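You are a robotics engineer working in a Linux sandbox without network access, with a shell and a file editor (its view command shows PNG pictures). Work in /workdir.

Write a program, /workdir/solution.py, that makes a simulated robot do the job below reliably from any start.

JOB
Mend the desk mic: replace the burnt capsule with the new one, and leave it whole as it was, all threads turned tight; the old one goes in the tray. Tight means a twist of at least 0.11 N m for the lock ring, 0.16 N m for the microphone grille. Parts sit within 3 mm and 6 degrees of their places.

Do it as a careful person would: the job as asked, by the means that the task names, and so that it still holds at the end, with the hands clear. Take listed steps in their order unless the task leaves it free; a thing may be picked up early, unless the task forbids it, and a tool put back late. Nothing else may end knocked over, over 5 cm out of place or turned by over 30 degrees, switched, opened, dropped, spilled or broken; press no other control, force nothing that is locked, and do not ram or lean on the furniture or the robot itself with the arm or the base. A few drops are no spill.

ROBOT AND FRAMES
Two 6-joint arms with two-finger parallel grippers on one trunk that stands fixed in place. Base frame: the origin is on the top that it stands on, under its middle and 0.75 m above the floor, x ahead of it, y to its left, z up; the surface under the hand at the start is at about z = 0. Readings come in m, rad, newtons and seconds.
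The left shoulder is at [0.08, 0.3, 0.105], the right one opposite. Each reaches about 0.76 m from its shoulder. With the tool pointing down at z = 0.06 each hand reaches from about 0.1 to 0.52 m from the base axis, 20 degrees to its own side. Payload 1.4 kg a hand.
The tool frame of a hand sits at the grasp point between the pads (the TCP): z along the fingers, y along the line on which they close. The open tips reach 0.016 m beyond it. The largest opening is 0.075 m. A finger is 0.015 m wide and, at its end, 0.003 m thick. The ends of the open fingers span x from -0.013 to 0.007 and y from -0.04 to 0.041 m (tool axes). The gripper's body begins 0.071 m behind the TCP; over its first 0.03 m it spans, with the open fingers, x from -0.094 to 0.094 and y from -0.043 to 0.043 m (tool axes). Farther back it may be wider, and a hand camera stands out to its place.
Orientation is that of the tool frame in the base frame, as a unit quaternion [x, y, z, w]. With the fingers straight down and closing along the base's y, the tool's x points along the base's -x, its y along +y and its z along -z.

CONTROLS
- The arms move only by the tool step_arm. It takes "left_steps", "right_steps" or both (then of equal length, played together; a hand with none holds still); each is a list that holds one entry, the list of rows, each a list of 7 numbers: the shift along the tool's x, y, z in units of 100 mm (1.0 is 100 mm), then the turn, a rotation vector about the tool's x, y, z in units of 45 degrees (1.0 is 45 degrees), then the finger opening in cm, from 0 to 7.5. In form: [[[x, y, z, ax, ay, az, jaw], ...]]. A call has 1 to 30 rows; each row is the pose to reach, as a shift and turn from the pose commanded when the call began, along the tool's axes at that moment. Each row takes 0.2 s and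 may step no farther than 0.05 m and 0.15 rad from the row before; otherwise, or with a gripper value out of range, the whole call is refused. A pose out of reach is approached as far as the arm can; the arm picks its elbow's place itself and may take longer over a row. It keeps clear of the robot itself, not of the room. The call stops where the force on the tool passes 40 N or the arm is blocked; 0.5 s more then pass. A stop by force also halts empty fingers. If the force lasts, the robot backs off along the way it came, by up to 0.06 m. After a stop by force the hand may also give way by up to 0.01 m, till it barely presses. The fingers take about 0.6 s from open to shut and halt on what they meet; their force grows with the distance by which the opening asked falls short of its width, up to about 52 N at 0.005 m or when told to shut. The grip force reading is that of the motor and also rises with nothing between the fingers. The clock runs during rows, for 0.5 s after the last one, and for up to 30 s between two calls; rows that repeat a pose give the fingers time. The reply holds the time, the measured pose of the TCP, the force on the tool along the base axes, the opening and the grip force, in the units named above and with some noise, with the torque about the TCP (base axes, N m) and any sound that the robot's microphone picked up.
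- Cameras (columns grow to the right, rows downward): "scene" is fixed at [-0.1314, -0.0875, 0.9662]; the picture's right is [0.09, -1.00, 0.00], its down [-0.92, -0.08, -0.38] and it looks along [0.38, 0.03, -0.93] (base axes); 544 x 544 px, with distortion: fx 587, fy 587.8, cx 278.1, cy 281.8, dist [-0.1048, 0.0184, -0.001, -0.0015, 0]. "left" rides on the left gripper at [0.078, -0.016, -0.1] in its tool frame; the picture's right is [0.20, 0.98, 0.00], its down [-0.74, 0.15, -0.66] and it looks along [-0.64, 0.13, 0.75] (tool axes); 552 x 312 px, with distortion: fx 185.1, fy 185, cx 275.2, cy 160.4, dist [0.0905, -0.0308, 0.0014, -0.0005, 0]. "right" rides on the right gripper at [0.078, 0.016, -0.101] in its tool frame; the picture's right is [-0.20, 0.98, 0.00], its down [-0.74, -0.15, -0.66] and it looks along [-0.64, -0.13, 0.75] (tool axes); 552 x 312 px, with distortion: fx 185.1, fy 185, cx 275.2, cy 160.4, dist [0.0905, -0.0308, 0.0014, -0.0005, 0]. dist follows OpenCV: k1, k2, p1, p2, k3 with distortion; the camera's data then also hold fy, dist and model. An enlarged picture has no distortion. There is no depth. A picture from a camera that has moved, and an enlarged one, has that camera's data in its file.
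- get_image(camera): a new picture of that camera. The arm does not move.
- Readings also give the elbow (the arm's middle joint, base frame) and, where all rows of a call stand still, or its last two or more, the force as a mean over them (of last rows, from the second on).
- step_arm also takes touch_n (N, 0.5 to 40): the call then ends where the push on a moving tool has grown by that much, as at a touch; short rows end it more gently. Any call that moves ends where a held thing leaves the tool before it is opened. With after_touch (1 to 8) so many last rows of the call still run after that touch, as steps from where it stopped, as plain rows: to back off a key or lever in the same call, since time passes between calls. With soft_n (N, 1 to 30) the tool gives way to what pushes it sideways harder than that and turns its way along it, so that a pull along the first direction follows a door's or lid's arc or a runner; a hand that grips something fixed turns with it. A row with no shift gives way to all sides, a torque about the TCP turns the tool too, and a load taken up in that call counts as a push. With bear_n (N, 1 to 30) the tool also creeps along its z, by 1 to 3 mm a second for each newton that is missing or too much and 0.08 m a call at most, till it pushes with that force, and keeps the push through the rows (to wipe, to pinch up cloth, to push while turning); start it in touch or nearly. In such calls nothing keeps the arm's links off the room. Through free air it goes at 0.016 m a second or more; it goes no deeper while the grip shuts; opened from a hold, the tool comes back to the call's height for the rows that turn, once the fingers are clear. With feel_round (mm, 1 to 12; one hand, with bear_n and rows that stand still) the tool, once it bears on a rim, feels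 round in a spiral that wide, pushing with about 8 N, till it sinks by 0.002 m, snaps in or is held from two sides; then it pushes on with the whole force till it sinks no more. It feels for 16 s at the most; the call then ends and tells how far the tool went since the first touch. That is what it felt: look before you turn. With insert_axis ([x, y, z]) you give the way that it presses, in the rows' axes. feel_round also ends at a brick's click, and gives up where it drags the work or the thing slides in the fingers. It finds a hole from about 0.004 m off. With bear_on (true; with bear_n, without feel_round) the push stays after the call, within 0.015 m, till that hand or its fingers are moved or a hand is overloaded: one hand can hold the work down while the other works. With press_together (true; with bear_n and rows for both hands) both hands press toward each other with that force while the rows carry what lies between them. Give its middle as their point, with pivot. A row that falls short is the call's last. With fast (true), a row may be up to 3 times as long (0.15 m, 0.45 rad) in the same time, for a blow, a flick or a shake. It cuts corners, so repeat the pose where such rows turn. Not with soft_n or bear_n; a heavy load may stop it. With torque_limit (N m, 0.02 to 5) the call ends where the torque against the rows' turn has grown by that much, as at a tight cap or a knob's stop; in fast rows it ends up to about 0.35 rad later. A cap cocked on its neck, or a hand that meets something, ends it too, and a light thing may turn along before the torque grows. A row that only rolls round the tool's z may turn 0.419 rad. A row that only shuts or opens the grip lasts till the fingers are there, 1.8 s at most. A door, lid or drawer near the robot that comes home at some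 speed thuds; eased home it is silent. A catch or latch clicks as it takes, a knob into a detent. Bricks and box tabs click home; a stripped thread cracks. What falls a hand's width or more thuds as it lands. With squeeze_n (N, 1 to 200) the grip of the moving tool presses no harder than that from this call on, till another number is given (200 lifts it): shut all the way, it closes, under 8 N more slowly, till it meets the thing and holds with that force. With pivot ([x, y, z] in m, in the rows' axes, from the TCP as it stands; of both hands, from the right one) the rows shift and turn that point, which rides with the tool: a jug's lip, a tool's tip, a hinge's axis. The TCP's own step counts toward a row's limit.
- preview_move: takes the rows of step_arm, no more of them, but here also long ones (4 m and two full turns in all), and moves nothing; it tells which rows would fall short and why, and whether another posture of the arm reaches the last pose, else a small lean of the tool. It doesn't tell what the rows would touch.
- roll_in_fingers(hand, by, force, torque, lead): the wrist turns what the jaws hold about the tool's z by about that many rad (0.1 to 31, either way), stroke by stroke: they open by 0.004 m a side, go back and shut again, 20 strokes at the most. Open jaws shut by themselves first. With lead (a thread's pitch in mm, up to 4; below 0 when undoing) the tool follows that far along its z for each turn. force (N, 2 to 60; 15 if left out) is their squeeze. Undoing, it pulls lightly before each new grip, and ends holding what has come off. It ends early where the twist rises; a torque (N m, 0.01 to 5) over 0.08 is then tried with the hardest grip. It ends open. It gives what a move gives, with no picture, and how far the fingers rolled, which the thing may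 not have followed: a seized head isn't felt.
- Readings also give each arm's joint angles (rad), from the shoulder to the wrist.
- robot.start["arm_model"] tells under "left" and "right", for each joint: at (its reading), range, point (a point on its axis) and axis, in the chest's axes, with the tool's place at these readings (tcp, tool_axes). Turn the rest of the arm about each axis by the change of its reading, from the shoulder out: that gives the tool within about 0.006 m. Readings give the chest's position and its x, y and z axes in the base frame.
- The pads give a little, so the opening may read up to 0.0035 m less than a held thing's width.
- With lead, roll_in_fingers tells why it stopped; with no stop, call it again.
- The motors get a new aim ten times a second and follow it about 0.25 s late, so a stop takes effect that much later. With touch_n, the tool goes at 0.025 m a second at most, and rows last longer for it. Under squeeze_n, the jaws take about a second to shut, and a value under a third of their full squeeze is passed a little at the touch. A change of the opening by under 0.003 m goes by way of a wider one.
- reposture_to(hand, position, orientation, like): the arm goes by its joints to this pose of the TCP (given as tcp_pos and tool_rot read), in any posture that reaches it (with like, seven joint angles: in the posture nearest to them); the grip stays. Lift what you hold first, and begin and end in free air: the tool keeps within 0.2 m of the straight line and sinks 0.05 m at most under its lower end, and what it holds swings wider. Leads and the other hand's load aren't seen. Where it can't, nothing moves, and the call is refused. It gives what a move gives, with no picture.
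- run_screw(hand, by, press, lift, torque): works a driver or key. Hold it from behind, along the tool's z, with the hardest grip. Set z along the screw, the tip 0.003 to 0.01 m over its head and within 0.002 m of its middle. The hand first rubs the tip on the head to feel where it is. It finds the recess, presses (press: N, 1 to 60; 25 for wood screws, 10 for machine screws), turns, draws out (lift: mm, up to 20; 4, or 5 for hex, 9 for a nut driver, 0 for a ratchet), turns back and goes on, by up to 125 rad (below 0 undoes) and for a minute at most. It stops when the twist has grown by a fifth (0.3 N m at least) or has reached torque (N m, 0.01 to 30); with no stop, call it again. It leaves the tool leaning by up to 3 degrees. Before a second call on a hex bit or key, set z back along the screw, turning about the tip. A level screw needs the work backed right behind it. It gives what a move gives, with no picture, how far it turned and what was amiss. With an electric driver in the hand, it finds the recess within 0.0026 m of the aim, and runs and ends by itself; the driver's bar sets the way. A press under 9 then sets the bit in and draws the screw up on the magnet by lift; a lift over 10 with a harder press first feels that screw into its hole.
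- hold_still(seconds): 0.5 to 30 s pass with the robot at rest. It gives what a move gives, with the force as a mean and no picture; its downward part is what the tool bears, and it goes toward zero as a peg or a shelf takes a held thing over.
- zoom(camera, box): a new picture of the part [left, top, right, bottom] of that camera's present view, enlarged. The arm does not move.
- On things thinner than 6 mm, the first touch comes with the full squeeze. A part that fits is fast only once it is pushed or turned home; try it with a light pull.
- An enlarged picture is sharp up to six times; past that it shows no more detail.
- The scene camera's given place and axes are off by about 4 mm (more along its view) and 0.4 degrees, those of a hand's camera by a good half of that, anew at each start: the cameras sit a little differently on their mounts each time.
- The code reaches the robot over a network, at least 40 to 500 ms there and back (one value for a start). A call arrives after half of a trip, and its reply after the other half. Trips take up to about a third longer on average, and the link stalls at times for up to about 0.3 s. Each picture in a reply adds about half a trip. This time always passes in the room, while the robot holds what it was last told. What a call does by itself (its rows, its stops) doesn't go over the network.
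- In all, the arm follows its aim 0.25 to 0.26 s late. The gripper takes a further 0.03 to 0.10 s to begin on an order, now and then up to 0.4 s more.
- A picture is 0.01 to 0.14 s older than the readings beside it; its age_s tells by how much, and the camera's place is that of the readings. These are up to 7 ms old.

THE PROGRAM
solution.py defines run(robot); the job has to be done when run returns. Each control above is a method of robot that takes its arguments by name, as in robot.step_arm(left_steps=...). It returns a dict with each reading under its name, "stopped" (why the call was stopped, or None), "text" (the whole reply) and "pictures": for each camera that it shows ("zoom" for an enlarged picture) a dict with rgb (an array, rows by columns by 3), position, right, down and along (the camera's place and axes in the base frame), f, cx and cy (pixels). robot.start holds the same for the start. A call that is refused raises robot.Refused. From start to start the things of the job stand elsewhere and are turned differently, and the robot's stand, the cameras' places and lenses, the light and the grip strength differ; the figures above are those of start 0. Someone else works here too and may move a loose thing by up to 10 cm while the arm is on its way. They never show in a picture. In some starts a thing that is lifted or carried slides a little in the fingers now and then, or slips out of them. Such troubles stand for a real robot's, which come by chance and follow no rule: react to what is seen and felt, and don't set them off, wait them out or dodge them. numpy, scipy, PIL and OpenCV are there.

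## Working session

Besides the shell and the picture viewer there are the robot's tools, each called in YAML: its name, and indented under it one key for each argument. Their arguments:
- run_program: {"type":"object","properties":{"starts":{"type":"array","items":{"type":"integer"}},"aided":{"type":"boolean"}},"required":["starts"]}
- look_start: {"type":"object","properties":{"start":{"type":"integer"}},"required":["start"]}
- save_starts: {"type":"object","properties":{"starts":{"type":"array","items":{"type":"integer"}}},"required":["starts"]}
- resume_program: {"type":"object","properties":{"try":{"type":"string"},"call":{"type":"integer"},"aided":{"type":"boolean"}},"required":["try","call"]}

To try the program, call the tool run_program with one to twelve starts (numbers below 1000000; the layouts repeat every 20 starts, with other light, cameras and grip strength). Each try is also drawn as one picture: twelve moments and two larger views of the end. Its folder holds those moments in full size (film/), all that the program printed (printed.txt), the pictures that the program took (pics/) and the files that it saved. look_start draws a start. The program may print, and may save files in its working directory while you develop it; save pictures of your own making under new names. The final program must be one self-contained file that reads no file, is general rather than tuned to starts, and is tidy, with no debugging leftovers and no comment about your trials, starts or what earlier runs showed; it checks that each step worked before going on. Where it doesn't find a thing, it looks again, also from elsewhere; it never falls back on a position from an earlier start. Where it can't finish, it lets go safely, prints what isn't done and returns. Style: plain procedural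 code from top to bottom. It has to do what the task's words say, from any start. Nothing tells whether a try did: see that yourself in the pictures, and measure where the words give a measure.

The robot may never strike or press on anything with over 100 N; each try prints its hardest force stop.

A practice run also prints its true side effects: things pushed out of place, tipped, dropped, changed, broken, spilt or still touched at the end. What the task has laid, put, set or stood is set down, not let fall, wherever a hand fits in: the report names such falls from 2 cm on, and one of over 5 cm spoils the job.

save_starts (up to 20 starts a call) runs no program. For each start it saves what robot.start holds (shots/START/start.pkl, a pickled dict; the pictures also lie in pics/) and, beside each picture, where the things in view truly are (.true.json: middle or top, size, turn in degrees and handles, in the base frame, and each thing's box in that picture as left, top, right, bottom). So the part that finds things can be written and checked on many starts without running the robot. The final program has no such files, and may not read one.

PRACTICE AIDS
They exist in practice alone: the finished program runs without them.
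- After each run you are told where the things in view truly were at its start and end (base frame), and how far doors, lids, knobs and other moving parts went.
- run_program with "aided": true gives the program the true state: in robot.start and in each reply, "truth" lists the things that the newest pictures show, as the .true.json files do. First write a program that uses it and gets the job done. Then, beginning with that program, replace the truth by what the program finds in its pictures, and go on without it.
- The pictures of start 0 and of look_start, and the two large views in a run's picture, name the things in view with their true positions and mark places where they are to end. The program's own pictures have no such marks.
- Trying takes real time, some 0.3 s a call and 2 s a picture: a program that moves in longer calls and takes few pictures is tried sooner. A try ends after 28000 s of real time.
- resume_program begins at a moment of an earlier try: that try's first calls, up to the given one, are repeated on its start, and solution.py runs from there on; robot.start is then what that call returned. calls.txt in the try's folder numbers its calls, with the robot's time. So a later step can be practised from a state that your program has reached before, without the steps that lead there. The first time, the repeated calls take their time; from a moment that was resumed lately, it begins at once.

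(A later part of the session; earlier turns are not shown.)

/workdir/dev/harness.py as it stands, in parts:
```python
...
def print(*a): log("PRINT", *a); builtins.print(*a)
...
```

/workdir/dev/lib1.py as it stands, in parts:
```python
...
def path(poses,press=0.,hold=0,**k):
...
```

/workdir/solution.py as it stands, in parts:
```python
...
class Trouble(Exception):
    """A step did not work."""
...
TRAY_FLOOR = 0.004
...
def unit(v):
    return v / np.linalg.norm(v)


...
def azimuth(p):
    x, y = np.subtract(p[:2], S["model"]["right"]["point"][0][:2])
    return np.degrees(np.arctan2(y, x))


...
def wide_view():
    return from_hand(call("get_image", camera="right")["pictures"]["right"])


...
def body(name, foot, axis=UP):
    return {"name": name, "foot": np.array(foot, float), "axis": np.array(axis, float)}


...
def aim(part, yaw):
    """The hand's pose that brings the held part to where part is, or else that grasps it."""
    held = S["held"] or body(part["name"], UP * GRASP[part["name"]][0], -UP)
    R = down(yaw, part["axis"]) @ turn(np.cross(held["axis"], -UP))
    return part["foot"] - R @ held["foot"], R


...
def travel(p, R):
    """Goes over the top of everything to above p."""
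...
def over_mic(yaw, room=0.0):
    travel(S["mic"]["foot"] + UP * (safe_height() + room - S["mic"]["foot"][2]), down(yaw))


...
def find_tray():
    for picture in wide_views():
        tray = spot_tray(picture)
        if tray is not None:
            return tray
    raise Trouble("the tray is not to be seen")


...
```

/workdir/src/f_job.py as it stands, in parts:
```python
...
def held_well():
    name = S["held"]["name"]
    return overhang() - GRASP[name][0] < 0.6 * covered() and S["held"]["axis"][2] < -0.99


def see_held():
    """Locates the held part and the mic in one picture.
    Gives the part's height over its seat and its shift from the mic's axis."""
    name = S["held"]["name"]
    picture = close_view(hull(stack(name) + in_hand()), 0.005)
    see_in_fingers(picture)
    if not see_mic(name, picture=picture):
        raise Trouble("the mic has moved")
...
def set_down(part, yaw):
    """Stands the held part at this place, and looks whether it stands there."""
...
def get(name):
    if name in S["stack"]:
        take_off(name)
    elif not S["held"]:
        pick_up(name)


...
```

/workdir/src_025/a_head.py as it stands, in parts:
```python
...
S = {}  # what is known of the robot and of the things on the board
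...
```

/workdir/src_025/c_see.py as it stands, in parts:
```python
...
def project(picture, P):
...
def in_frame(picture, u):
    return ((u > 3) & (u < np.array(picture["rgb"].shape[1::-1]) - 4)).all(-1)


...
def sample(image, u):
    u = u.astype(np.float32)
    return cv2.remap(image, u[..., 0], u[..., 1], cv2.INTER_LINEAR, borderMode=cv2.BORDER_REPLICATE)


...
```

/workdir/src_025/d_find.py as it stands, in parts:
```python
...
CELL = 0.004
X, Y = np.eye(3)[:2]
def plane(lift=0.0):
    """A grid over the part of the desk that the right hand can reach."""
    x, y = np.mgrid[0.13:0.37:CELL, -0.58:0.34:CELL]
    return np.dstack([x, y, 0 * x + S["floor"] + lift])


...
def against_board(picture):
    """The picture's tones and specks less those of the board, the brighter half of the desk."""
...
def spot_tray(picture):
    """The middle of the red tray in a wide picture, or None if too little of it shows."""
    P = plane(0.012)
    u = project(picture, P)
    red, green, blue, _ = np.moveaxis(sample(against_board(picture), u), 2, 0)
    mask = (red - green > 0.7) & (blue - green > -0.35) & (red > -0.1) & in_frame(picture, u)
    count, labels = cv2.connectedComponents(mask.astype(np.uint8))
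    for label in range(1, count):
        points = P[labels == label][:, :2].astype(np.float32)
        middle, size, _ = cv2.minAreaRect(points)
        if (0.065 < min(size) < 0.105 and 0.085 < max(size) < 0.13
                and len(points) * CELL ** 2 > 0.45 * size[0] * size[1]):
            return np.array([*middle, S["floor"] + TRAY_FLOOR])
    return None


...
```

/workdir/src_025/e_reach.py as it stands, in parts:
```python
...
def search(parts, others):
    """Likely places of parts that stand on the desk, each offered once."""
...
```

```bash
cd /workdir && python3 - <<'E'
from PIL import Image
def sheet(files,out,cols=3):
    ims=[Image.open(f).convert('RGB') for f in files]
    ims=[i.resize((int(i.width*312/i.height),312)) for i in ims]
    W=Image.new('RGB',(552*cols,312*((len(ims)+cols-1)//cols)))
    for k,i in enumerate(ims): W.paste(i,(552*(k%cols),312*(k//cols)))
    W.save(out)
a=['runs/026_start65/pics/%s.png'%n for n in '249_right 250_scene 253_right 255_right 257_right 260_right 272_right'.split()]
b=['runs/026_start68/pics/%s.png'%n for n in '260_right 261_scene 264_right 265_scene 276_right'.split()]
sheet(a+b,'dev/t.png')
E
```

```text
(no output)
```

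View /workdir/dev/t.png

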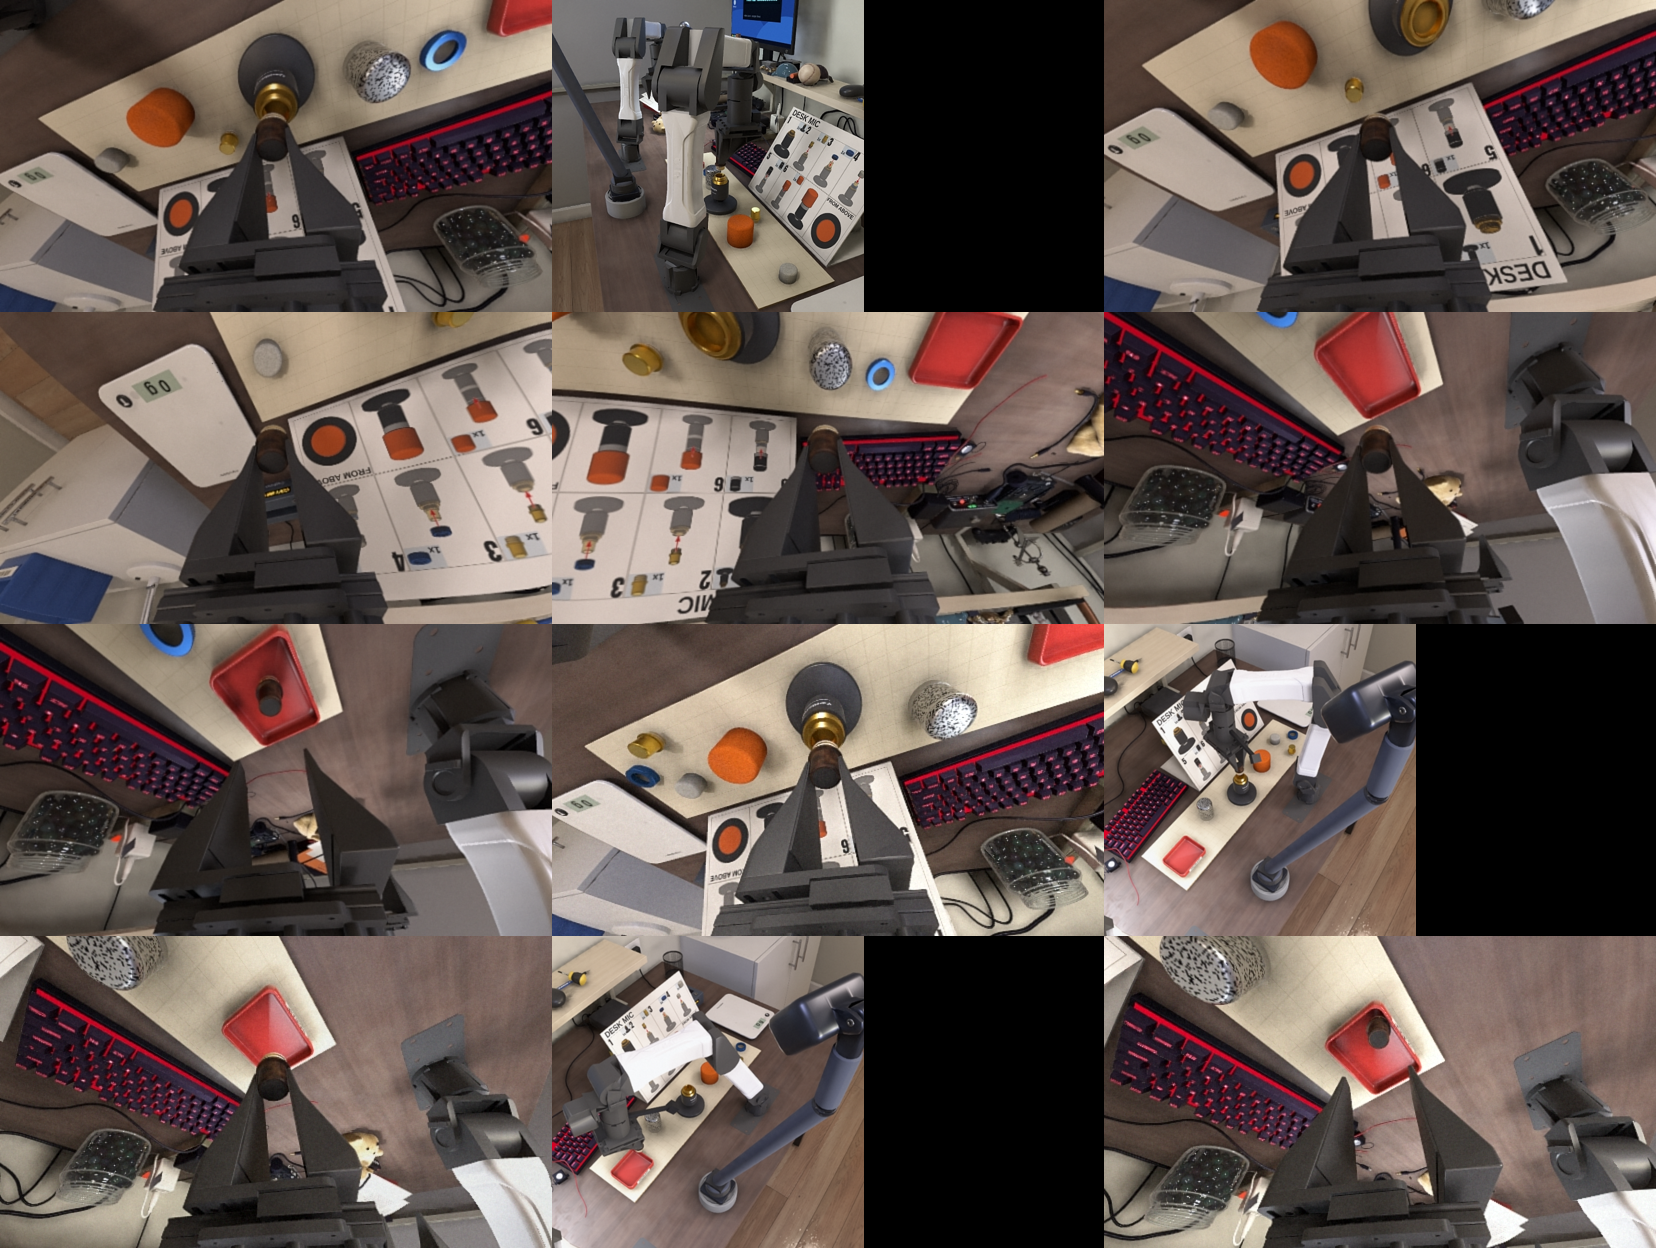

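```bash
cd /workdir && cat runs/026_start68/pics/264_right.json | head -c 900; echo; cat > dev/tr.py <<'E'
import sys, json, glob, numpy as np, cv2
from PIL import Image
sys.path.insert(0,'/workdir')
src=''.join(open(f).read() for f in sorted(glob.glob('/workdir/src/*.py')))
exec(src)
def load(f):
    j=json.load(open(f[:-4]+'.json')); j=j.get('camera',j) if isinstance(j.get('camera'),dict) else j
    pic={k:(np.array(v) if isinstance(v,list) else v) for k,v in j.items()}
    pic['rgb']=np.array(Image.open(f).convert('RGB')); return pic
S['floor']=0.006
if __name__=='__main__':
    for f in sys.argv[1:]:
        pic=load(f); P=plane(0.012); u=project(pic,P)
        red,green,blue,_=np.moveaxis(sample(against_board(pic),u),2,0)
        mask=(red-green>0.7)&(blue-green>-0.35)&(red>-0.1)&in_frame(pic,u)
        n,l=cv2.connectedComponents(mask.astype(np.uint8))
        for k in range(1,n):
            pts=P[l==k][:,:2].astype(np.float32)
            if len(pts)>30: m,s,_=cv2.minAreaRect(pts); print(f,np.round(m,3),np.round(s,3),round(len(pts)*CELL**2/(s[0]*s[1]+1e-9),2))
        print(spot_tray(pic))
        im=np.hstack([sample(pic['rgb'],u),np.dstack([np.clip((red-green)*170,0,255)]*3).astype(np.uint8),np.dstack([mask*255]*3).astype(np.uint8)])
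        Image.fromarray(np.vstack(np.split(im,3,1))).resize((230*6,180*6),0).save('dev/t.png')
E
python3 dev/tr.py runs/026_start68/pics/276_right.png runs/026_start68/pics/265_scene.png runs/026_start68/pics/264_right.png
```

```text
{"position": [0.1654, -0.0371, 0.2441], "right": [-0.8117, 0.584, 0.0135], "down": [0.4257, 0.5756, 0.6982], "along": [0.3999, 0.5725, -0.7158], "f": 185.1, "cx": 275.2, "cy": 160.4, "fy": 185.0, "dist": [0.0905, -0.0308, 0.0014, -0.0005, 0], "model": "radial", "age_s": 0.054}
runs/026_start68/pics/276_right.png [0.24  0.056] [0.096 0.076] 0.73
[0.24000001 0.056      0.01      ]
runs/026_start68/pics/265_scene.png [0.226 0.068] [0.08  0.096] 0.98
runs/026_start68/pics/265_scene.png [0.359 0.12 ] [0.019 0.096] 0.61
[0.22599998 0.06799999 0.01      ]
runs/026_start68/pics/264_right.png [0.215 0.097] [0.04  0.017] 0.81
runs/026_start68/pics/264_right.png [0.24  0.044] [0.072 0.076] 0.7
runs/026_start68/pics/264_right.png [0.36  0.076] [0.088 0.012] 0.85
None
```

View /workdir/dev/t.png

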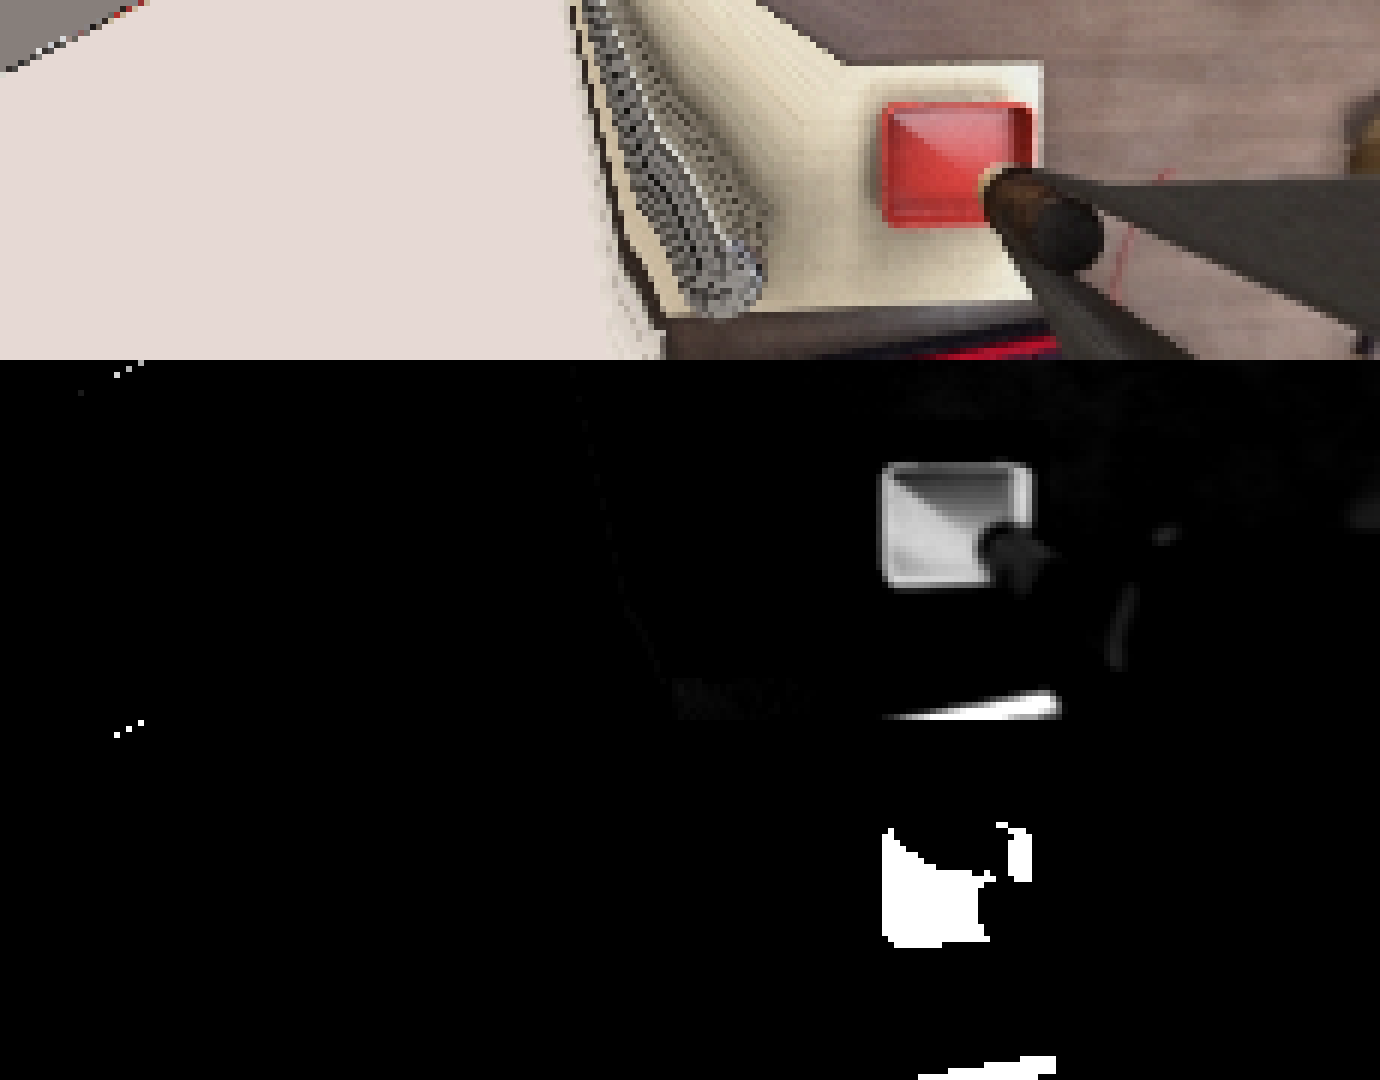

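```bash
cd /workdir && cat > dev/tr2.py <<'E'
import sys; sys.path.insert(0,'/workdir/dev')
from tr import *
def spots(pic):
    P=plane(0.012); u=project(pic,P)
    red,green,blue,_=np.moveaxis(sample(against_board(pic),u),2,0); out=[]
    for thr in (0.7,0.5,0.4,0.3,0.22):
        mask=(red-green>thr)&(blue-green>-0.35)&(red>-0.1)&in_frame(pic,u)
        n,l=cv2.connectedComponents(mask.astype(np.uint8)); r=[]
        for k in range(1,n):
            pts=P[l==k][:,:2].astype(np.float32)
            m,s,_=cv2.minAreaRect(pts)
            if 0.065<min(s)<0.105 and 0.085<max(s)<0.13 and len(pts)*CELL**2>0.45*s[0]*s[1]: r.append((m,s,len(pts)*CELL**2/(s[0]*s[1])))
        out.append(r)
    return out
import collections
cnt=collections.Counter()
for d in sorted(glob.glob('runs/02[0-6]_*')):
    for f in sorted(glob.glob(d+'/pics/*_right.png')+glob.glob(d+'/pics/*_scene.png')):
        o=spots(load(f)); key=('scene' if 'scene' in f else 'hand ',)+tuple(len(r) for r in o); cnt[key]+=1
        ms=[r[0][0] for r in o if r]
        if ms and (np.ptp(ms,axis=0).max()>0.0065 or abs(ms[0][0]-0.231)>0.04 or max(map(len,o))>1): print(f[5:],[('%.0f,%.0f %.0fx%.0f %.1f'%(*np.array(r[0][0])*1000,*np.sort(r[0][1])*1000,r[0][2]) if r else None) for r in o])
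for k,v in sorted(cnt.items()): print(k,v)
E
python3 dev/tr2.py
```

```text
026_start60/pics/256_scene.png [None, None, None, '239,142 66x104 0.8', '247,150 78x94 0.8']
026_start61/pics/264_right.png ['232,190 84x108 1.0', '232,192 84x112 1.0', '232,192 84x112 1.0', '230,198 88x124 0.9', '230,198 88x124 0.9']
('hand ', 0, 0, 0, 0, 0) 638
('hand ', 0, 1, 1, 1, 1) 2
('hand ', 1, 0, 0, 0, 0) 10
('hand ', 1, 1, 0, 0, 0) 1
('hand ', 1, 1, 1, 0, 0) 1
('hand ', 1, 1, 1, 1, 0) 2
('hand ', 1, 1, 1, 1, 1) 143
('scene', 0, 0, 0, 0, 0) 13
('scene', 0, 0, 0, 0, 1) 3
('scene', 0, 0, 0, 1, 1) 1
('scene', 0, 0, 1, 1, 1) 2
('scene', 0, 1, 0, 0, 1) 2
('scene', 0, 1, 1, 1, 1) 3
('scene', 1, 1, 1, 1, 1) 160
```

```bash
cd /workdir && cp solution.py dev/final_026.py && cp -r src src_026 && python3 - <<'E'
def edit(f,a,b):
    s=open(f).read(); assert s.count(a)==1,a
    open(f,'w').write(s.replace(a,b))
edit('src/d_find.py','''    """The middle of the red tray in a wide picture, or None if too little of it shows."""
''','''    """The middle of the red tray in a wide picture, or None if too little of it shows.
    Glare can pale a part of it."""
''')
edit('src/d_find.py','''    mask = (red - green > 0.7) & (blue - green > -0.35) & (red > -0.1) & in_frame(picture, u)
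    count, labels = cv2.connectedComponents(mask.astype(np.uint8))
    for label in range(1, count):
        points = P[labels == label][:, :2].astype(np.float32)
        middle, size, _ = cv2.minAreaRect(points)
        if (0.065 < min(size) < 0.105 and 0.085 < max(size) < 0.13
                and len(points) * CELL ** 2 > 0.45 * size[0] * size[1]):
            return np.array([*middle, S["floor"] + TRAY_FLOOR])
''','''    for least in (0.7, 0.5, 0.4):
        mask = (red - green > least) & (blue - green > -0.35) & (red > -0.1) & in_frame(picture, u)
        count, labels = cv2.connectedComponents(mask.astype(np.uint8))
        for label in range(1, count):
            points = P[labels == label][:, :2].astype(np.float32)
            middle, size, _ = cv2.minAreaRect(points)
            if (0.065 < min(size) < 0.105 and 0.085 < max(size) < 0.13
                    and len(points) * CELL ** 2 > 0.45 * size[0] * size[1]):
                return np.array([*middle, S["floor"] + TRAY_FLOOR])
''')
edit('src/f_job.py','''    name = S["held"]["name"]
    over_mic(-10)
    tray = find_tray()
    for _ in range(3):
        place = body(name, tray - 0.012 * unit(np.r_[(tray - S["model"]["right"]["point"][0])[:2], 0]))
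        travel(*aim(place, azimuth(tray)))
        last, tray = tray, find_tray()
        if np.linalg.norm(tray - last) < 0.025:
            return set_down(body(name, place["foot"] + tray - last), azimuth(tray))
    raise Trouble("the tray does not stay in one place")
''','''    """Stands the held part in the tray, once the hand's own camera sees the tray under it."""
    name = S["held"]["name"]
    over_mic(-10)
    tray = find_tray()
    for side in (0, 0, -35, 35):
        nearer = 0.012 * unit((S["model"]["right"]["point"][0] - tray) * [1, 1, 0])
        travel(*aim(body(name, tray + nearer), azimuth(tray) + side))
        last, tray = tray, spot_tray(wide_view())
        if tray is None:
            tray = find_tray()
        elif np.linalg.norm(tray - last) < 0.03:
            return set_down(body(name, tray + nearer), azimuth(tray))
    raise Trouble("the tray is not under the hand")
''')
E
python3 dev/build.py
```

```text
1442 lines
```

run_program:
  starts: [65,68]
  aided: true

```text
start 65: the program ran to its end; ended at 874 s after 497 calls; force stops 0; side effects: none; picture: runs/027_start65/film.png
truly, at the start (base frame, m): capsule middle [0.283, -0.18, 0.023], turned -137.0 degrees; foam windscreen middle [0.231, -0.085, 0.123], turned -90.0 degrees; microphone grille middle [0.231, -0.085, 0.111], turned -90.0 degrees; caps lock key middle [0.403, 0.265, 0.026], slid to -0.0 (shut 0.0, open 0.004); tab key middle [0.421, 0.27, 0.027], slid to -0.0 (shut 0.0, open 0.004); left shift key middle [0.385, 0.258, 0.026], slid to -0.0 (shut 0.0, open 0.004); tilde key middle [0.44, 0.277, 0.028], slid to -0.0 (shut 0.0, open 0.004); left control key middle [0.365, 0.265, 0.025], slid to -0.0 (shut 0.0, open 0.004); q key middle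 [0.424, 0.246, 0.027], slid to -0.0 (shut 0.0, open 0.004); one key middle [0.442, 0.258, 0.028], slid to -0.0 (shut 0.0, open 0.004); a key middle [0.406, 0.239, 0.026], slid to -0.0 (shut 0.0, open 0.004); system key middle [0.367, 0.241, 0.025], slid to -0.0 (shut 0.0, open 0.004); escape key middle [0.463, 0.28, 0.029], slid to -0.0 (shut 0.0, open 0.004); red wire middle [0.363, 0.312, 0.012]; small speaker middle [0.383, 0.312, 0.008], turned -104.0 degrees; z key middle [0.388, 0.227, 0.025], slid to -0.0 (shut 0.0, open 0.004)
truly, at the end (base frame, m): foam windscreen middle [0.228, -0.088, 0.123], turned 135.0 degrees; microphone grille middle [0.228, -0.088, 0.111], turned 145.0 degrees; plush toy middle [0.281, 0.578, 0.021]; jack plug middle [0.26, 0.442, 0.005], turned -91.0 degrees; patch cable middle [0.307, 0.503, 0.003]; mute box middle [0.251, 0.674, 0.014], turned -74.0 degrees; desk mic leaflet middle [0.433, -0.197, 0.115], turned -90.0 degrees; jack plug middle [0.39, 0.503, 0.005], turned -25.0 degrees; wire connector middle [0.391, 0.548, 0.002], turned -95.0 degrees; microphone cable middle [0.391, 0.598, 0.005]; kitchen scale middle [0.32, -0.52, 0.009], turned -90.0 degrees; desk mic middle [0.228, -0.088, 0.051], turned -91.0 degrees; cable strap roll middle [0.459, 0.506, 0.018], turned -39.0 degrees; jumper lead middle [0.457, 0.58, 0.019]; cream project board middle [0.251, -0.086, 0.003], turned -90.0 degrees; barrel plug middle [0.447, 0.422, 0.005], turned -80.0 degrees
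truly, parts that move: caps lock key slides from 0 (shut) to 4 (open) mm: -0 at the start, -0 to -0 on the way, -0 at the end; tab key slides from 0 (shut) to 4 (open) mm: -0 at the start, -0 to -0 on the way, -0 at the end; left shift key slides from 0 (shut) to 4 (open) mm: -0 at the start, -0 to -0 on the way, -0 at the end; tilde key slides from 0 (shut) to 4 (open) mm: -0 at the start, -0 to -0 on the way, -0 at the end; left control key slides from 0 (shut) to 4 (open) mm: -0 at the start, -0 to -0 on the way, -0 at the end; q key slides from 0 (shut) to 4 (open) mm: -0 at the start, -0 to -0 on the way, -0 at the end; one key slides from 0 (shut) to 4 (open) mm: -0 at the start, -0 to -0 on the way, -0 at the end; a key slides from 0 (shut) to 4 (open) mm: -0 at the start, -0 to -0 on the way, -0 at the end
The mic is mended.

start 68: the program ran to its end; ended at 781 s after 479 calls; force stops 0; side effects: none; picture: runs/027_start68/film.png
truly, at the start (base frame, m): capsule middle [0.192, -0.413, 0.023], turned -21.0 degrees; foam windscreen middle [0.231, -0.185, 0.123], turned -90.0 degrees; microphone grille middle [0.231, -0.185, 0.111], turned -90.0 degrees; scrap tray top [0.231, 0.077, 0.01], turned -90.0 degrees; barrel plug middle [0.447, 0.322, 0.005], turned -80.0 degrees; desk mic leaflet middle [0.433, -0.297, 0.115], turned -90.0 degrees; speaker lead middle [0.425, 0.235, 0.002]; wooden plug middle [0.415, 0.225, 0.003], turned -90.0 degrees; small speaker middle [0.383, 0.212, 0.008], turned -104.0 degrees; red wire middle [0.363, 0.212, 0.012]; adapter cord middle [0.475, 0.253, 0.01]; tilde key middle [0.44, 0.177, 0.028], slid to -0.0 (shut 0.0, open 0.004); tab key middle [0.421, 0.17, 0.027], slid to -0.0 (shut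 0.0, open 0.004); desk mic middle [0.231, -0.185, 0.051], turned -90.0 degrees; caps lock key middle [0.403, 0.165, 0.026], slid to -0.0 (shut 0.0, open 0.004); escape key middle [0.463, 0.18, 0.029], slid to -0.0 (shut 0.0, open 0.004)
truly, at the end (base frame, m): foam windscreen middle [0.23, -0.188, 0.123], turned -89.0 degrees; microphone grille middle [0.229, -0.188, 0.111], turned 172.0 degrees; burnt capsule middle [0.228, 0.07, 0.027], turned -54.0 degrees; scrap tray top [0.231, 0.077, 0.01], turned -90.0 degrees; plush toy middle [0.281, 0.478, 0.021]; mute box lead middle [0.343, 0.617, 0.066]; desk mic leaflet middle [0.433, -0.297, 0.115], turned -90.0 degrees; desk mic middle [0.229, -0.188, 0.051], turned -93.0 degrees; patch cable middle [0.307, 0.403, 0.003]; white test notes sheet middle [0.296, 0.696, 0.052], its own corners [[0.19, 0.768, 0.056], [0.264, 0.574, 0.028], [0.403, 0.626, 0.036], [0.327, 0.816, 0.086]], 100% lying open; cream project board middle [0.251, -0.185, 0.003], turned -90.0 degrees; microphone cable middle [0.391, 0.498, 0.005]; wire connector middle [0.391, 0.448, 0.002], turned -95.0 degrees; red tin lid middle [0.304, 0.717, 0.02], turned -72.0 degrees; jack plug middle [0.39, 0.403, 0.005], turned -25.0 degrees; white wiring sheet middle [0.32, 0.738, 0.064], its own corners [[0.213, 0.808, 0.07], [0.29, 0.618, 0.03], [0.427, 0.67, 0.048], [0.349, 0.859, 0.096]], 100% lying open
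truly, parts that move: tilde key slides from 0 (shut) to 4 (open) mm: -0 at the start, -0 to -0 on the way, -0 at the end; tab key slides from 0 (shut) to 4 (open) mm: -0 at the start, -0 to -0 on the way, -0 at the end; caps lock key slides from 0 (shut) to 4 (open) mm: -0 at the start, -0 to -0 on the way, -0 at the end; escape key slides from 0 (shut) to 4 (open) mm: -0 at the start, -0 to -0 on the way, -0 at the end; right control key slides from 0 (shut) to 4 (open) mm: -0 at the start, -0 to -0 on the way, -0 at the end; menu key slides from 0 (shut) to 4 (open) mm: -0 at the start, -0 to -0 on the way, -0 at the end; function key slides from 0 (shut) to 4 (open) mm: -0 at the start, -0 to -0 on the way, -0 at the end; right shift key slides from 0 (shut) to 4 (open) mm: -0 at the start, -0 to -0 on the way, -0 at the end
The mic is mended.
```

```bash
cd /workdir && python3 - <<'E'
L=[l.split() for l in open('runs/026_start65/calls.txt')]
t0=0; out=[]
for n,t,_,c in L:
    t=float(t)
    if int(n)>255: out.append('%s:%s%.1f'%(n,{'step_arm':'','zoom':'Z','get_image':'G'}[c],t-t0))
    t0=t
print(' '.join(out))
E
python3 dev/tw.py 027; cat dev/tw.py; for r in 020 021 022 025 027; do for f in runs/${r}_*/log.txt; do grep "T mic" $f | tail -1 | awk '{printf "%s ", $6}'; done; echo; done
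```

```text
256:1.9 257:Z0.1 258:2.4 259:Z0.3 260:1.3 261:1.6 262:1.5 263:Z0.2 264:Z0.5 265:1.2 266:2.6 267:Z0.2 268:2.9 269:1.5 270:Z0.2 271:1.4 272:1.3 273:1.3 274:1.5 275:1.4 276:1.6 277:1.5 278:1.7 279:3.2 280:1.3 281:Z0.1 282:3.1 283:Z0.2 284:Z0.6 285:1.7 286:Z0.2 287:1.9 288:Z0.2 289:1.9 290:Z0.2 291:1.9 292:Z0.2 293:1.8 294:Z0.3 295:2.6 296:1.3 297:1.4 298:Z0.2 299:8.1 300:0.9 301:1.1 302:3.7 303:1.5 304:1.5 305:1.5 306:Z0.2 307:1.9 308:6.8 309:0.9 310:0.8 311:1.1 312:3.8 313:1.5 314:1.5 315:Z0.2 316:2.1 317:8.4 318:1.1 319:0.9 320:1.1 321:3.8 322:1.5 323:Z0.2 324:1.8 325:8.4 326:0.9 327:1.1 328:3.7 329:1.5 330:Z0.2 331:2.3 332:6.1 333:1.6 334:1.6 335:1.5 336:1.5 337:0.9 338:1.0 339:1.8 340:1.5 341:Z0.2 342:Z0.5 343:1.6 344:3.4 345:Z0.2 346:2.7 347:1.5 348:Z0.2 349:2.6 350:1.5 351:1.5 352:2.1 353:3.3 354:1.6 355:Z0.2 356:3.5 357:Z0.2 358:Z0.7 359:1.8 360:Z0.2 361:2.0 362:Z0.2 363:2.5 364:1.2 365:Z0.2 366:1.6 367:1.5 368:1.5 369:Z0.2 370:Z0.6 371:1.2 372:3.2 373:Z0.2 374:2.3 375:1.5 376:Z0.3 377:4.0 378:1.5 379:1.5 380:1.9 381:3.8 382:1.3 383:Z0.1 384:2.0 385:Z0.2 386:Z0.7 387:2.7 388:Z0.2 389:2.1 390:Z0.2 391:2.0 392:Z0.2 393:3.9 394:Z0.2 395:7.2 396:0.9 397:1.1 398:3.8 399:1.5 400:1.5 401:Z0.2 402:2.6 403:6.8 404:0.9 405:1.1 406:3.9 407:1.6 408:1.5 409:Z0.2 410:2.4 411:6.8 412:0.9 413:0.9 414:1.2 415:3.8 416:1.5 417:Z0.2 418:2.2 419:7.2 420:0.9 421:0.9 422:1.1 423:3.8 424:1.5 425:Z0.2 426:2.5 427:6.5 428:1.5 429:1.5 430:1.5 431:1.5 432:1.5 433:1.6 434:0.8 435:1.2 436:3.9 437:1.5 438:1.5 439:1.5 440:Z0.2 441:2.5 442:1.5 443:1.5 444:1.5 445:1.5 446:1.6 447:1.5 448:0.9 449:1.1 450:2.2 451:1.5 452:Z0.2 453:Z0.6 454:1.3 455:2.4 456:Z0.2 457:2.8 458:1.5 459:Z0.2 460:3.8 461:1.5 462:1.7 463:4.0 464:1.5 465:Z0.2 466:2.5 467:Z0.2 468:Z0.8 469:2.6 470:Z0.2 471:2.2 472:Z0.2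 473:2.2 474:Z0.2 475:2.1 476:Z0.2 477:4.0 478:Z0.2 479:1.7 480:2.1 481:1.6 482:Z0.2 483:Z0.6 484:1.1 485:1.5 486:3.0
027_start65 
    lock  21:-0.06! 1064:0.09 1070:0.11 1076:0.21 1082:0.22 1087:0.39 Fz -1 mic -88.0>-88.0  (1.1, 0.7) 
    grill 162:-0.07! 661:-0.01! 1064:0.18 1070:0.21 1076:0.28 1081:0.27 1085:0.47 Fz -2 mic -88.0>-91.0  (-0.2, 0.5)
027_start68 
    lock  1064:0.10 1070:0.16 1075:0.11 1082:0.18 1086:0.34 1091:0.40 Fz -1 mic -87.0>-90.0  (1.1, 0.7) 
    grill 1:-0.02! 222:0.01! 439:-0.02! 506:0.03! 1064:0.12 1069:0.24 1074:0.24 1079:0.27 1084:0.49 Fz -0 mic -90.0>-93.0  (0.1, 0.5)
import re,sys,glob
for d in sorted(glob.glob('/workdir/runs/%s_start*'%sys.argv[1]),key=lambda s:int(s.split('start')[1])):
    L=open(d+'/log.txt').read().split('\n'); on=False; out=[]; mic=None
    for i,l in enumerate(L):
        if '>> screw_home' in l: on=True; out.append('\n    '+l.split('(')[1][:5]); tot=0; m0=mic
        if m:=re.search(r'T mic \([^)]*\) (\S+)',l): mic=float(m[1])
        if on and (m:=re.search(r'T \[\S+ \S+ (\S+)\] w',l)): tz=float(m[1]); fz=float(re.search(r'F \[\S+ \S+ (\S+)\]',l)[1])
        if on and (m:=re.search(r'<< stroke \((\S+), (\w+)',l)):
            tot-=float(m[1]); 
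            if tot>1040 or m[2]=='True' or tz>.12: out.append('%.0f:%.2f%s'%(tot,tz,'!' if m[2]=='True' else ''))
        if on and ('seat_error' in l or '!!' in l): on=False; out.append('Fz %.0f mic %s>%s %s'%(fz,m0,mic,l.strip()[13:32]))
    print(d.split('/')[-1],' '.join(out))
-96.0 -91.0 -93.0 -95.0 -80.0 -92.0 -92.0 -88.0 -92.0 -90.0 -93.0 -89.0 
-88.0 -87.0 -92.0 -97.0 -90.0 -91.0 -95.0 -94.0 -99.0 -112.0 -91.0 -102.0 
-91.0 -92.0 -91.0 -92.0 -97.0 -88.0 -100.0 -97.0 -101.0 -89.0 -89.0 -95.0 
-89.0 -93.0 -93.0 -92.0 -98.0 -91.0 -93.0 -89.0 -93.0 -89.0 -88.0 -90.0 
-91.0 -93.0 
```

```bash
cd /workdir && cat > dev/tw2.py <<'E'
import re,sys,glob
def table(d):
    L=open(d+'/log.txt').read().split('\n'); on=False; Y={}; out=[]
    for l in L:
        if m:=re.search(r'T (mic|ring|grille|capsule|liner) \([^)]*\) (\S+) (\S+)',l): Y[m[1]]=float(m[2]); Y[m[1]+'t']=m[3]
        if '>> screw_home' in l: on='ring' if 'ring' in l else 'grille'; tot=0; rows=[]; out.append((on,rows)); 
        if on and (m:=re.search(r'F \[(\S+) (\S+) (\S+)\] T \[(\S+) (\S+) (\S+)\] w \S+ (\S+)',l)): v=[float(x) for x in m.groups()]
        if on and 'squeeze_n' in l and tot>1000: rows.append('regrip')
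        if on and (m:=re.search(r'<< stroke \((\S+), (\w+)',l)):
            tot-=float(m[1])
            if tot>1040: rows.append((tot,Y[on],Y['mic'],Y.get('capsule'),Y.get('ring'),v))
        if on and ('seat_error' in l or '!!' in l): rows.append('end part %s mic %s'%(Y[on],Y['mic'])); on=False
    return out
if __name__=='__main__':
  for d in sys.argv[1:]:
    for n,rows in table('runs/'+d):
        if n=='ring' and len(rows)<9: continue
        print(d,n)
        for r in rows: print('   ',r if isinstance(r,str) else '%.0f part %.0f mic %.0f caps %s ring %s F %.0f %.0f %.0f T %.2f %.2f %.2f grip %.0f'%(*r[:5],*r[5]))
E
for f in runs/02[0-5]_*/log.txt; do grep "T mic" $f | tail -1 | awk -v f=$f '$6<-97.5{print f,$6}'; done; python3 dev/tw2.py 025_start44 022_start33 022_start35 025_start45
```

```text
runs/021_start28/log.txt -99.0
runs/021_start29/log.txt -112.0
runs/021_start31/log.txt -102.0
runs/022_start33/log.txt -100.0
runs/022_start35/log.txt -101.0
runs/024_start56/log.txt -112.0
runs/025_start44/log.txt -98.0Traceback (most recent call last):
  File "/workdir/dev/tw2.py", line 16, in <module>
    for n,rows in table('runs/'+d):
                  ~~~~~^^^^^^^^^^^
  File "/workdir/dev/tw2.py", line 7, in table
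    if on and (m:=re.search(r'F \[(\S+) (\S+) (\S+)\] T \[(\S+) (\S+) (\S+)\] w \S+ (\S+)',l)): v=[float(x) for x in m.groups()]
                                                                                                   ~~~~~^^^
ValueError: could not convert string to float: '1.2,'
```

```bash
cd /workdir && sed -i 's/v=\[float(x) for x in m.groups()\]/v=[float(x.strip(",")) for x in m.groups()]/' dev/tw2.py && python3 dev/tw2.py 021_start29 021_start31 025_start44 022_start33 022_start35 025_start45 025_start50
```

```text
021_start29 ring
    1064 part 151 mic -98 caps 34.0 ring 151.0 F 1 -1 5 T 0.34 -0.12 0.16 grip 33
    1069 part 146 mic -100 caps 31.0 ring 146.0 F -2 -0 5 T 0.07 -0.31 0.21 grip 33
    1075 part 140 mic -103 caps 29.0 ring 140.0 F -0 0 7 T 0.05 0.03 0.11 grip 33
    1080 part 135 mic -105 caps 26.0 ring 135.0 F 1 2 6 T 0.06 -0.13 0.22 grip 33
    1085 part 130 mic -105 caps 26.0 ring 130.0 F 1 2 7 T -0.07 0.03 0.17 grip 33
    1091 part 125 mic -108 caps 24.0 ring 125.0 F -0 2 8 T -0.06 -0.08 0.21 grip 33
    1096 part 120 mic -109 caps 23.0 ring 120.0 F 2 2 6 T -0.06 0.28 0.24 grip 33
    regrip
    1101 part 115 mic -109 caps 23.0 ring 115.0 F 1 -1 7 T 0.00 0.00 0.16 grip 32
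    1106 part 113 mic -109 caps 23.0 ring 113.0 F -1 -1 7 T 0.15 -0.17 0.31 grip 33
    1111 part 113 mic -109 caps 22.0 ring 113.0 F -1 -0 11 T -0.03 -0.09 0.36 grip 33
    end part 113.0 mic -109.0
021_start29 grille
    1064 part 170 mic -110 caps 22.0 ring 112.0 F 3 0 8 T -0.02 0.21 0.14 grip 31
    1070 part 165 mic -110 caps 22.0 ring 112.0 F 2 1 7 T -0.01 0.00 0.22 grip 31
    1075 part 160 mic -110 caps 22.0 ring 112.0 F 2 0 9 T 0.08 0.09 0.21 grip 30
    1081 part 155 mic -110 caps 21.0 ring 112.0 F 4 1 8 T -0.02 0.17 0.33 grip 30
    1086 part 150 mic -110 caps 21.0 ring 112.0 F 3 1 9 T 0.14 -0.02 0.25 grip 30
    1090 part 147 mic -112 caps 19.0 ring 110.0 F 1 0 10 T 0.06 -0.01 0.32 grip 30
    end part 147.0 mic -112.0
021_start31 grille
    1064 part 104 mic -87 caps 4.0 ring 151.0 F 4 3 7 T -0.30 0.35 0.15 grip 33
    1071 part 98 mic -90 caps 4.0 ring 149.0 F 2 -0 8 T 0.02 0.31 0.15 grip 33
    1076 part 92 mic -91 caps 4.0 ring 148.0 F 4 -1 8 T -0.02 0.44 0.22 grip 33
    1082 part 87 mic -92 caps 4.0 ring 146.0 F 3 -1 8 T -0.14 0.40 0.22 grip 32
    1088 part 81 mic -93 caps 4.0 ring 146.0 F 3 -0 9 T -0.17 0.45 0.23 grip 33
    1092 part 77 mic -97 caps 4.0 ring 142.0 F 1 -2 11 T 0.02 -0.23 0.36 grip 33
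    regrip
    1098 part 77 mic -97 caps 4.0 ring 142.0 F 0 -2 9 T 0.00 -0.05 0.19 grip 31
    1103 part 76 mic -98 caps 4.0 ring 140.0 F -3 -2 10 T 0.17 -0.37 0.28 grip 30
    1107 part 73 mic -101 caps 4.0 ring 137.0 F -2 -3 14 T 0.16 -0.07 0.45 grip 30
    end part 73.0 mic -102.0
025_start44 grille
    1064 part 43 mic -90 caps 62.0 ring 116.0 F 3 2 8 T -0.13 0.12 0.19 grip 32
    1069 part 38 mic -90 caps 62.0 ring 116.0 F 2 1 10 T -0.03 -0.01 0.14 grip 32
    1075 part 33 mic -90 caps 62.0 ring 116.0 F 1 2 10 T -0.13 0.09 0.26 grip 32
    1080 part 28 mic -90 caps 62.0 ring 116.0 F 0 0 9 T -0.06 0.05 0.25 grip 32
    1085 part 25 mic -90 caps 62.0 ring 116.0 F 1 0 9 T -0.11 0.05 0.25 grip 32
    1091 part 25 mic -91 caps 61.0 ring 116.0 F 2 2 11 T -0.08 0.09 0.20 grip 30
    1095 part 21 mic -94 caps 58.0 ring 112.0 F 2 -1 12 T 0.00 0.06 0.25 grip 30
    regrip
    1100 part 21 mic -94 caps 58.0 ring 112.0 F -0 -3 12 T -0.02 -0.04 0.31 grip 33
    1106 part 21 mic -95 caps 57.0 ring 112.0 F 0 -2 12 T 0.15 -0.03 0.15 grip 32
    1111 part 20 mic -96 caps 56.0 ring 111.0 F -1 -4 11 T 0.27 -0.14 0.41 grip 30
    1115 part 17 mic -98 caps 54.0 ring 108.0 F -1 -1 12 T 0.15 -0.03 0.44 grip 31
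    end part 17.0 mic -98.0
022_start33 grille
    1064 part 44 mic -89 caps -34.0 ring 132.0 F 2 1 5 T 0.29 -0.05 0.16 grip 36
    1069 part 39 mic -89 caps -34.0 ring 132.0 F 1 2 9 T -0.08 0.04 0.16 grip 36
    1074 part 34 mic -89 caps -34.0 ring 132.0 F 3 1 10 T -0.15 0.19 0.27 grip 35
    1079 part 29 mic -89 caps -35.0 ring 132.0 F 3 1 10 T -0.11 0.12 0.26 grip 36
    1084 part 25 mic -89 caps -35.0 ring 131.0 F 1 2 9 T -0.02 -0.08 0.28 grip 35
    1090 part 25 mic -89 caps -35.0 ring 131.0 F 2 0 9 T 0.10 -0.08 0.11 grip 34
    1095 part 22 mic -93 caps -38.0 ring 128.0 F 2 1 6 T -0.06 0.02 0.25 grip 33
    regrip
    1100 part 21 mic -93 caps -39.0 ring 128.0 F 1 -2 5 T 0.10 -0.05 0.29 grip 33
    1105 part 21 mic -93 caps -39.0 ring 127.0 F 0 -1 6 T -0.01 -0.03 0.20 grip 32
    1110 part 21 mic -93 caps -39.0 ring 127.0 F -2 -2 5 T 0.25 -0.10 0.28 grip 31
    1114 part 17 mic -97 caps -42.0 ring 124.0 F -2 -1 5 T 0.21 -0.17 0.32 grip 30
    1118 part 15 mic -99 caps -45.0 ring 121.0 F -2 -0 7 T 0.12 -0.14 0.36 grip 30
    end part 15.0 mic -100.0
022_start35 grille
    1064 part 162 mic -89 caps -46.0 ring 147.0 F 2 -0 6 T 0.15 0.02 0.08 grip 33
    1070 part 156 mic -89 caps -46.0 ring 147.0 F 1 -0 9 T 0.05 0.06 0.11 grip 32
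    1076 part 150 mic -90 caps -46.0 ring 147.0 F 1 -0 8 T 0.17 0.07 0.19 grip 32
    1081 part 145 mic -90 caps -46.0 ring 147.0 F 2 -1 8 T 0.26 -0.21 0.15 grip 32
    1086 part 140 mic -90 caps -46.0 ring 147.0 F 3 2 10 T -0.10 0.13 0.24 grip 32
    1091 part 135 mic -90 caps -46.0 ring 147.0 F 3 1 10 T -0.05 0.06 0.25 grip 32
    regrip
    1097 part 130 mic -90 caps -47.0 ring 147.0 F -2 -3 10 T 0.33 -0.06 0.35 grip 34
    1102 part 129 mic -90 caps -47.0 ring 147.0 F -0 -2 9 T 0.13 -0.04 0.26 grip 34
    1108 part 129 mic -90 caps -47.0 ring 146.0 F -0 -2 9 T 0.16 -0.10 0.05 grip 32
    1113 part 126 mic -94 caps -50.0 ring 143.0 F -0 -2 3 T 0.11 -0.21 0.28 grip 32
    1117 part 122 mic -97 caps -54.0 ring 140.0 F -1 -1 5 T -0.01 0.01 0.32 grip 31
    1121 part 119 mic -100 caps -57.0 ring 136.0 F -2 -1 5 T 0.11 -0.05 0.35 grip 31
    end part 119.0 mic -101.0
025_start45 grille
    1063 part 165 mic -88 caps -145.0 ring 150.0 F 3 2 8 T -0.09 0.12 0.20 grip 36
    1069 part 160 mic -88 caps -145.0 ring 150.0 F 4 2 10 T -0.08 0.14 0.26 grip 36
    1074 part 156 mic -88 caps -145.0 ring 150.0 F 2 2 10 T -0.12 0.07 0.25 grip 35
    1078 part 154 mic -88 caps -146.0 ring 150.0 F 3 1 11 T -0.09 0.16 0.26 grip 34
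    1083 part 149 mic -89 caps -146.0 ring 150.0 F 2 0 12 T 0.06 0.07 0.28 grip 35
    1087 part 146 mic -91 caps -149.0 ring 147.0 F 2 1 13 T -0.01 0.07 0.62 grip 35
    end part 146.0 mic -91.0
025_start50 grille
    1064 part 45 mic -88 caps 96.0 ring 133.0 F 1 2 7 T 0.09 -0.06 0.13 grip 35
    1070 part 39 mic -88 caps 95.0 ring 132.0 F -1 1 5 T 0.10 0.07 0.26 grip 35
    1075 part 34 mic -89 caps 95.0 ring 132.0 F 0 -2 5 T 0.04 0.07 0.29 grip 35
    1081 part 28 mic -89 caps 95.0 ring 132.0 F 2 3 9 T -0.13 0.05 0.34 grip 34
    end part 28.0 mic -89.0
```

```bash
cd /workdir && cat > dev/tw3.py <<'E'
import sys,glob,re,collections,numpy as np
sys.path.insert(0,'dev')
from tw2 import table
R=collections.defaultdict(list); ends=collections.defaultdict(list)
for d in sorted(glob.glob('runs/02[012567]_*')):
    if not glob.glob(d+'/log.txt'): continue
    for n,rows in table(d):
        rows=[r for r in rows if not isinstance(r,str)]
        if len(rows)<3: continue
        ref=lambda r:(r[1]-(r[2] if n=='ring' else r[2]))
        rel=np.unwrap([ref(r) for r in rows],period=360); went=np.diff([r[0] for r in rows])
        hard=(rel[-2]-rel[-1])<went[-1]-2.5
        ends[n].append((hard,rows[-1][0]))
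        if hard:
            for r,x in zip(rows,rel): R[n,int(round((x-rel[-1])/4))*4].append(r[5][5])
            R[n,'stop at'].append(rows[0][0]+rel[0]-rel[-1])
for k in sorted(R,key=str): print(k,len(R[k]),'%.3f +- %.3f'%(np.mean(R[k]),np.std(R[k])))
for n in ends: print(n,'hard',sum(h for h,_ in ends[n]),'of',len(ends[n]),'soft ends at',sorted(int(t) for h,t in ends[n] if not h))
B=collections.defaultdict(list)
for d in sorted(glob.glob('runs/02[257]_*')):
    on=False
    for l in open(d+'/log.txt'):
        if '>> screw_home' in l: on='ring' if 'ring' in l else 'grille'; tot=0
        if on and (m:=re.search(r'T \[\S+ \S+ (\S+)\] w',l)): tz=float(m[1])
        if on and (m:=re.search(r'<< stroke \((\S+), (\w+)',l)):
            tot-=float(m[1])
            if m[2]=='False' and 200<tot<1000 and float(m[1])<-20: B[on].append(tz)
        if 'seat_error' in l: on=False
for k in B: print('free',k,len(B[k]),np.mean(B[k]).round(3),np.std(B[k]).round(3))
E
python3 dev/tw3.py
```

```text
('grille', 'stop at') 23 1081.814 +- 3.758
('grille', 0) 73 0.312 +- 0.098
('grille', 12) 14 0.203 +- 0.043
('grille', 16) 27 0.180 +- 0.033
('grille', 20) 5 0.166 +- 0.025
('grille', 24) 1 0.110 +- 0.000
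('grille', 32) 1 0.080 +- 0.000
('grille', 4) 14 0.261 +- 0.025
('grille', 8) 26 0.250 +- 0.038
('ring', 'stop at') 43 1082.006 +- 1.799
('ring', 0) 111 0.290 +- 0.091
('ring', 12) 37 0.158 +- 0.031
('ring', 16) 38 0.131 +- 0.036
('ring', 20) 8 0.128 +- 0.016
('ring', 24) 1 0.210 +- 0.000
('ring', 28) 1 0.160 +- 0.000
('ring', 4) 14 0.206 +- 0.032
('ring', 8) 40 0.178 +- 0.037
ring hard 43 of 51 soft ends at [1081, 1081, 1081, 1084, 1084, 1084, 1085, 1086]
grille hard 23 of 47 soft ends at [1080, 1080, 1081, 1082, 1082, 1083, 1083, 1084, 1084, 1084, 1084, 1084, 1084, 1085, 1085, 1085, 1085, 1085, 1086, 1086, 1086, 1087, 1088, 1098]
free ring 107 0.05 0.025
free grille 101 0.062 0.022
```

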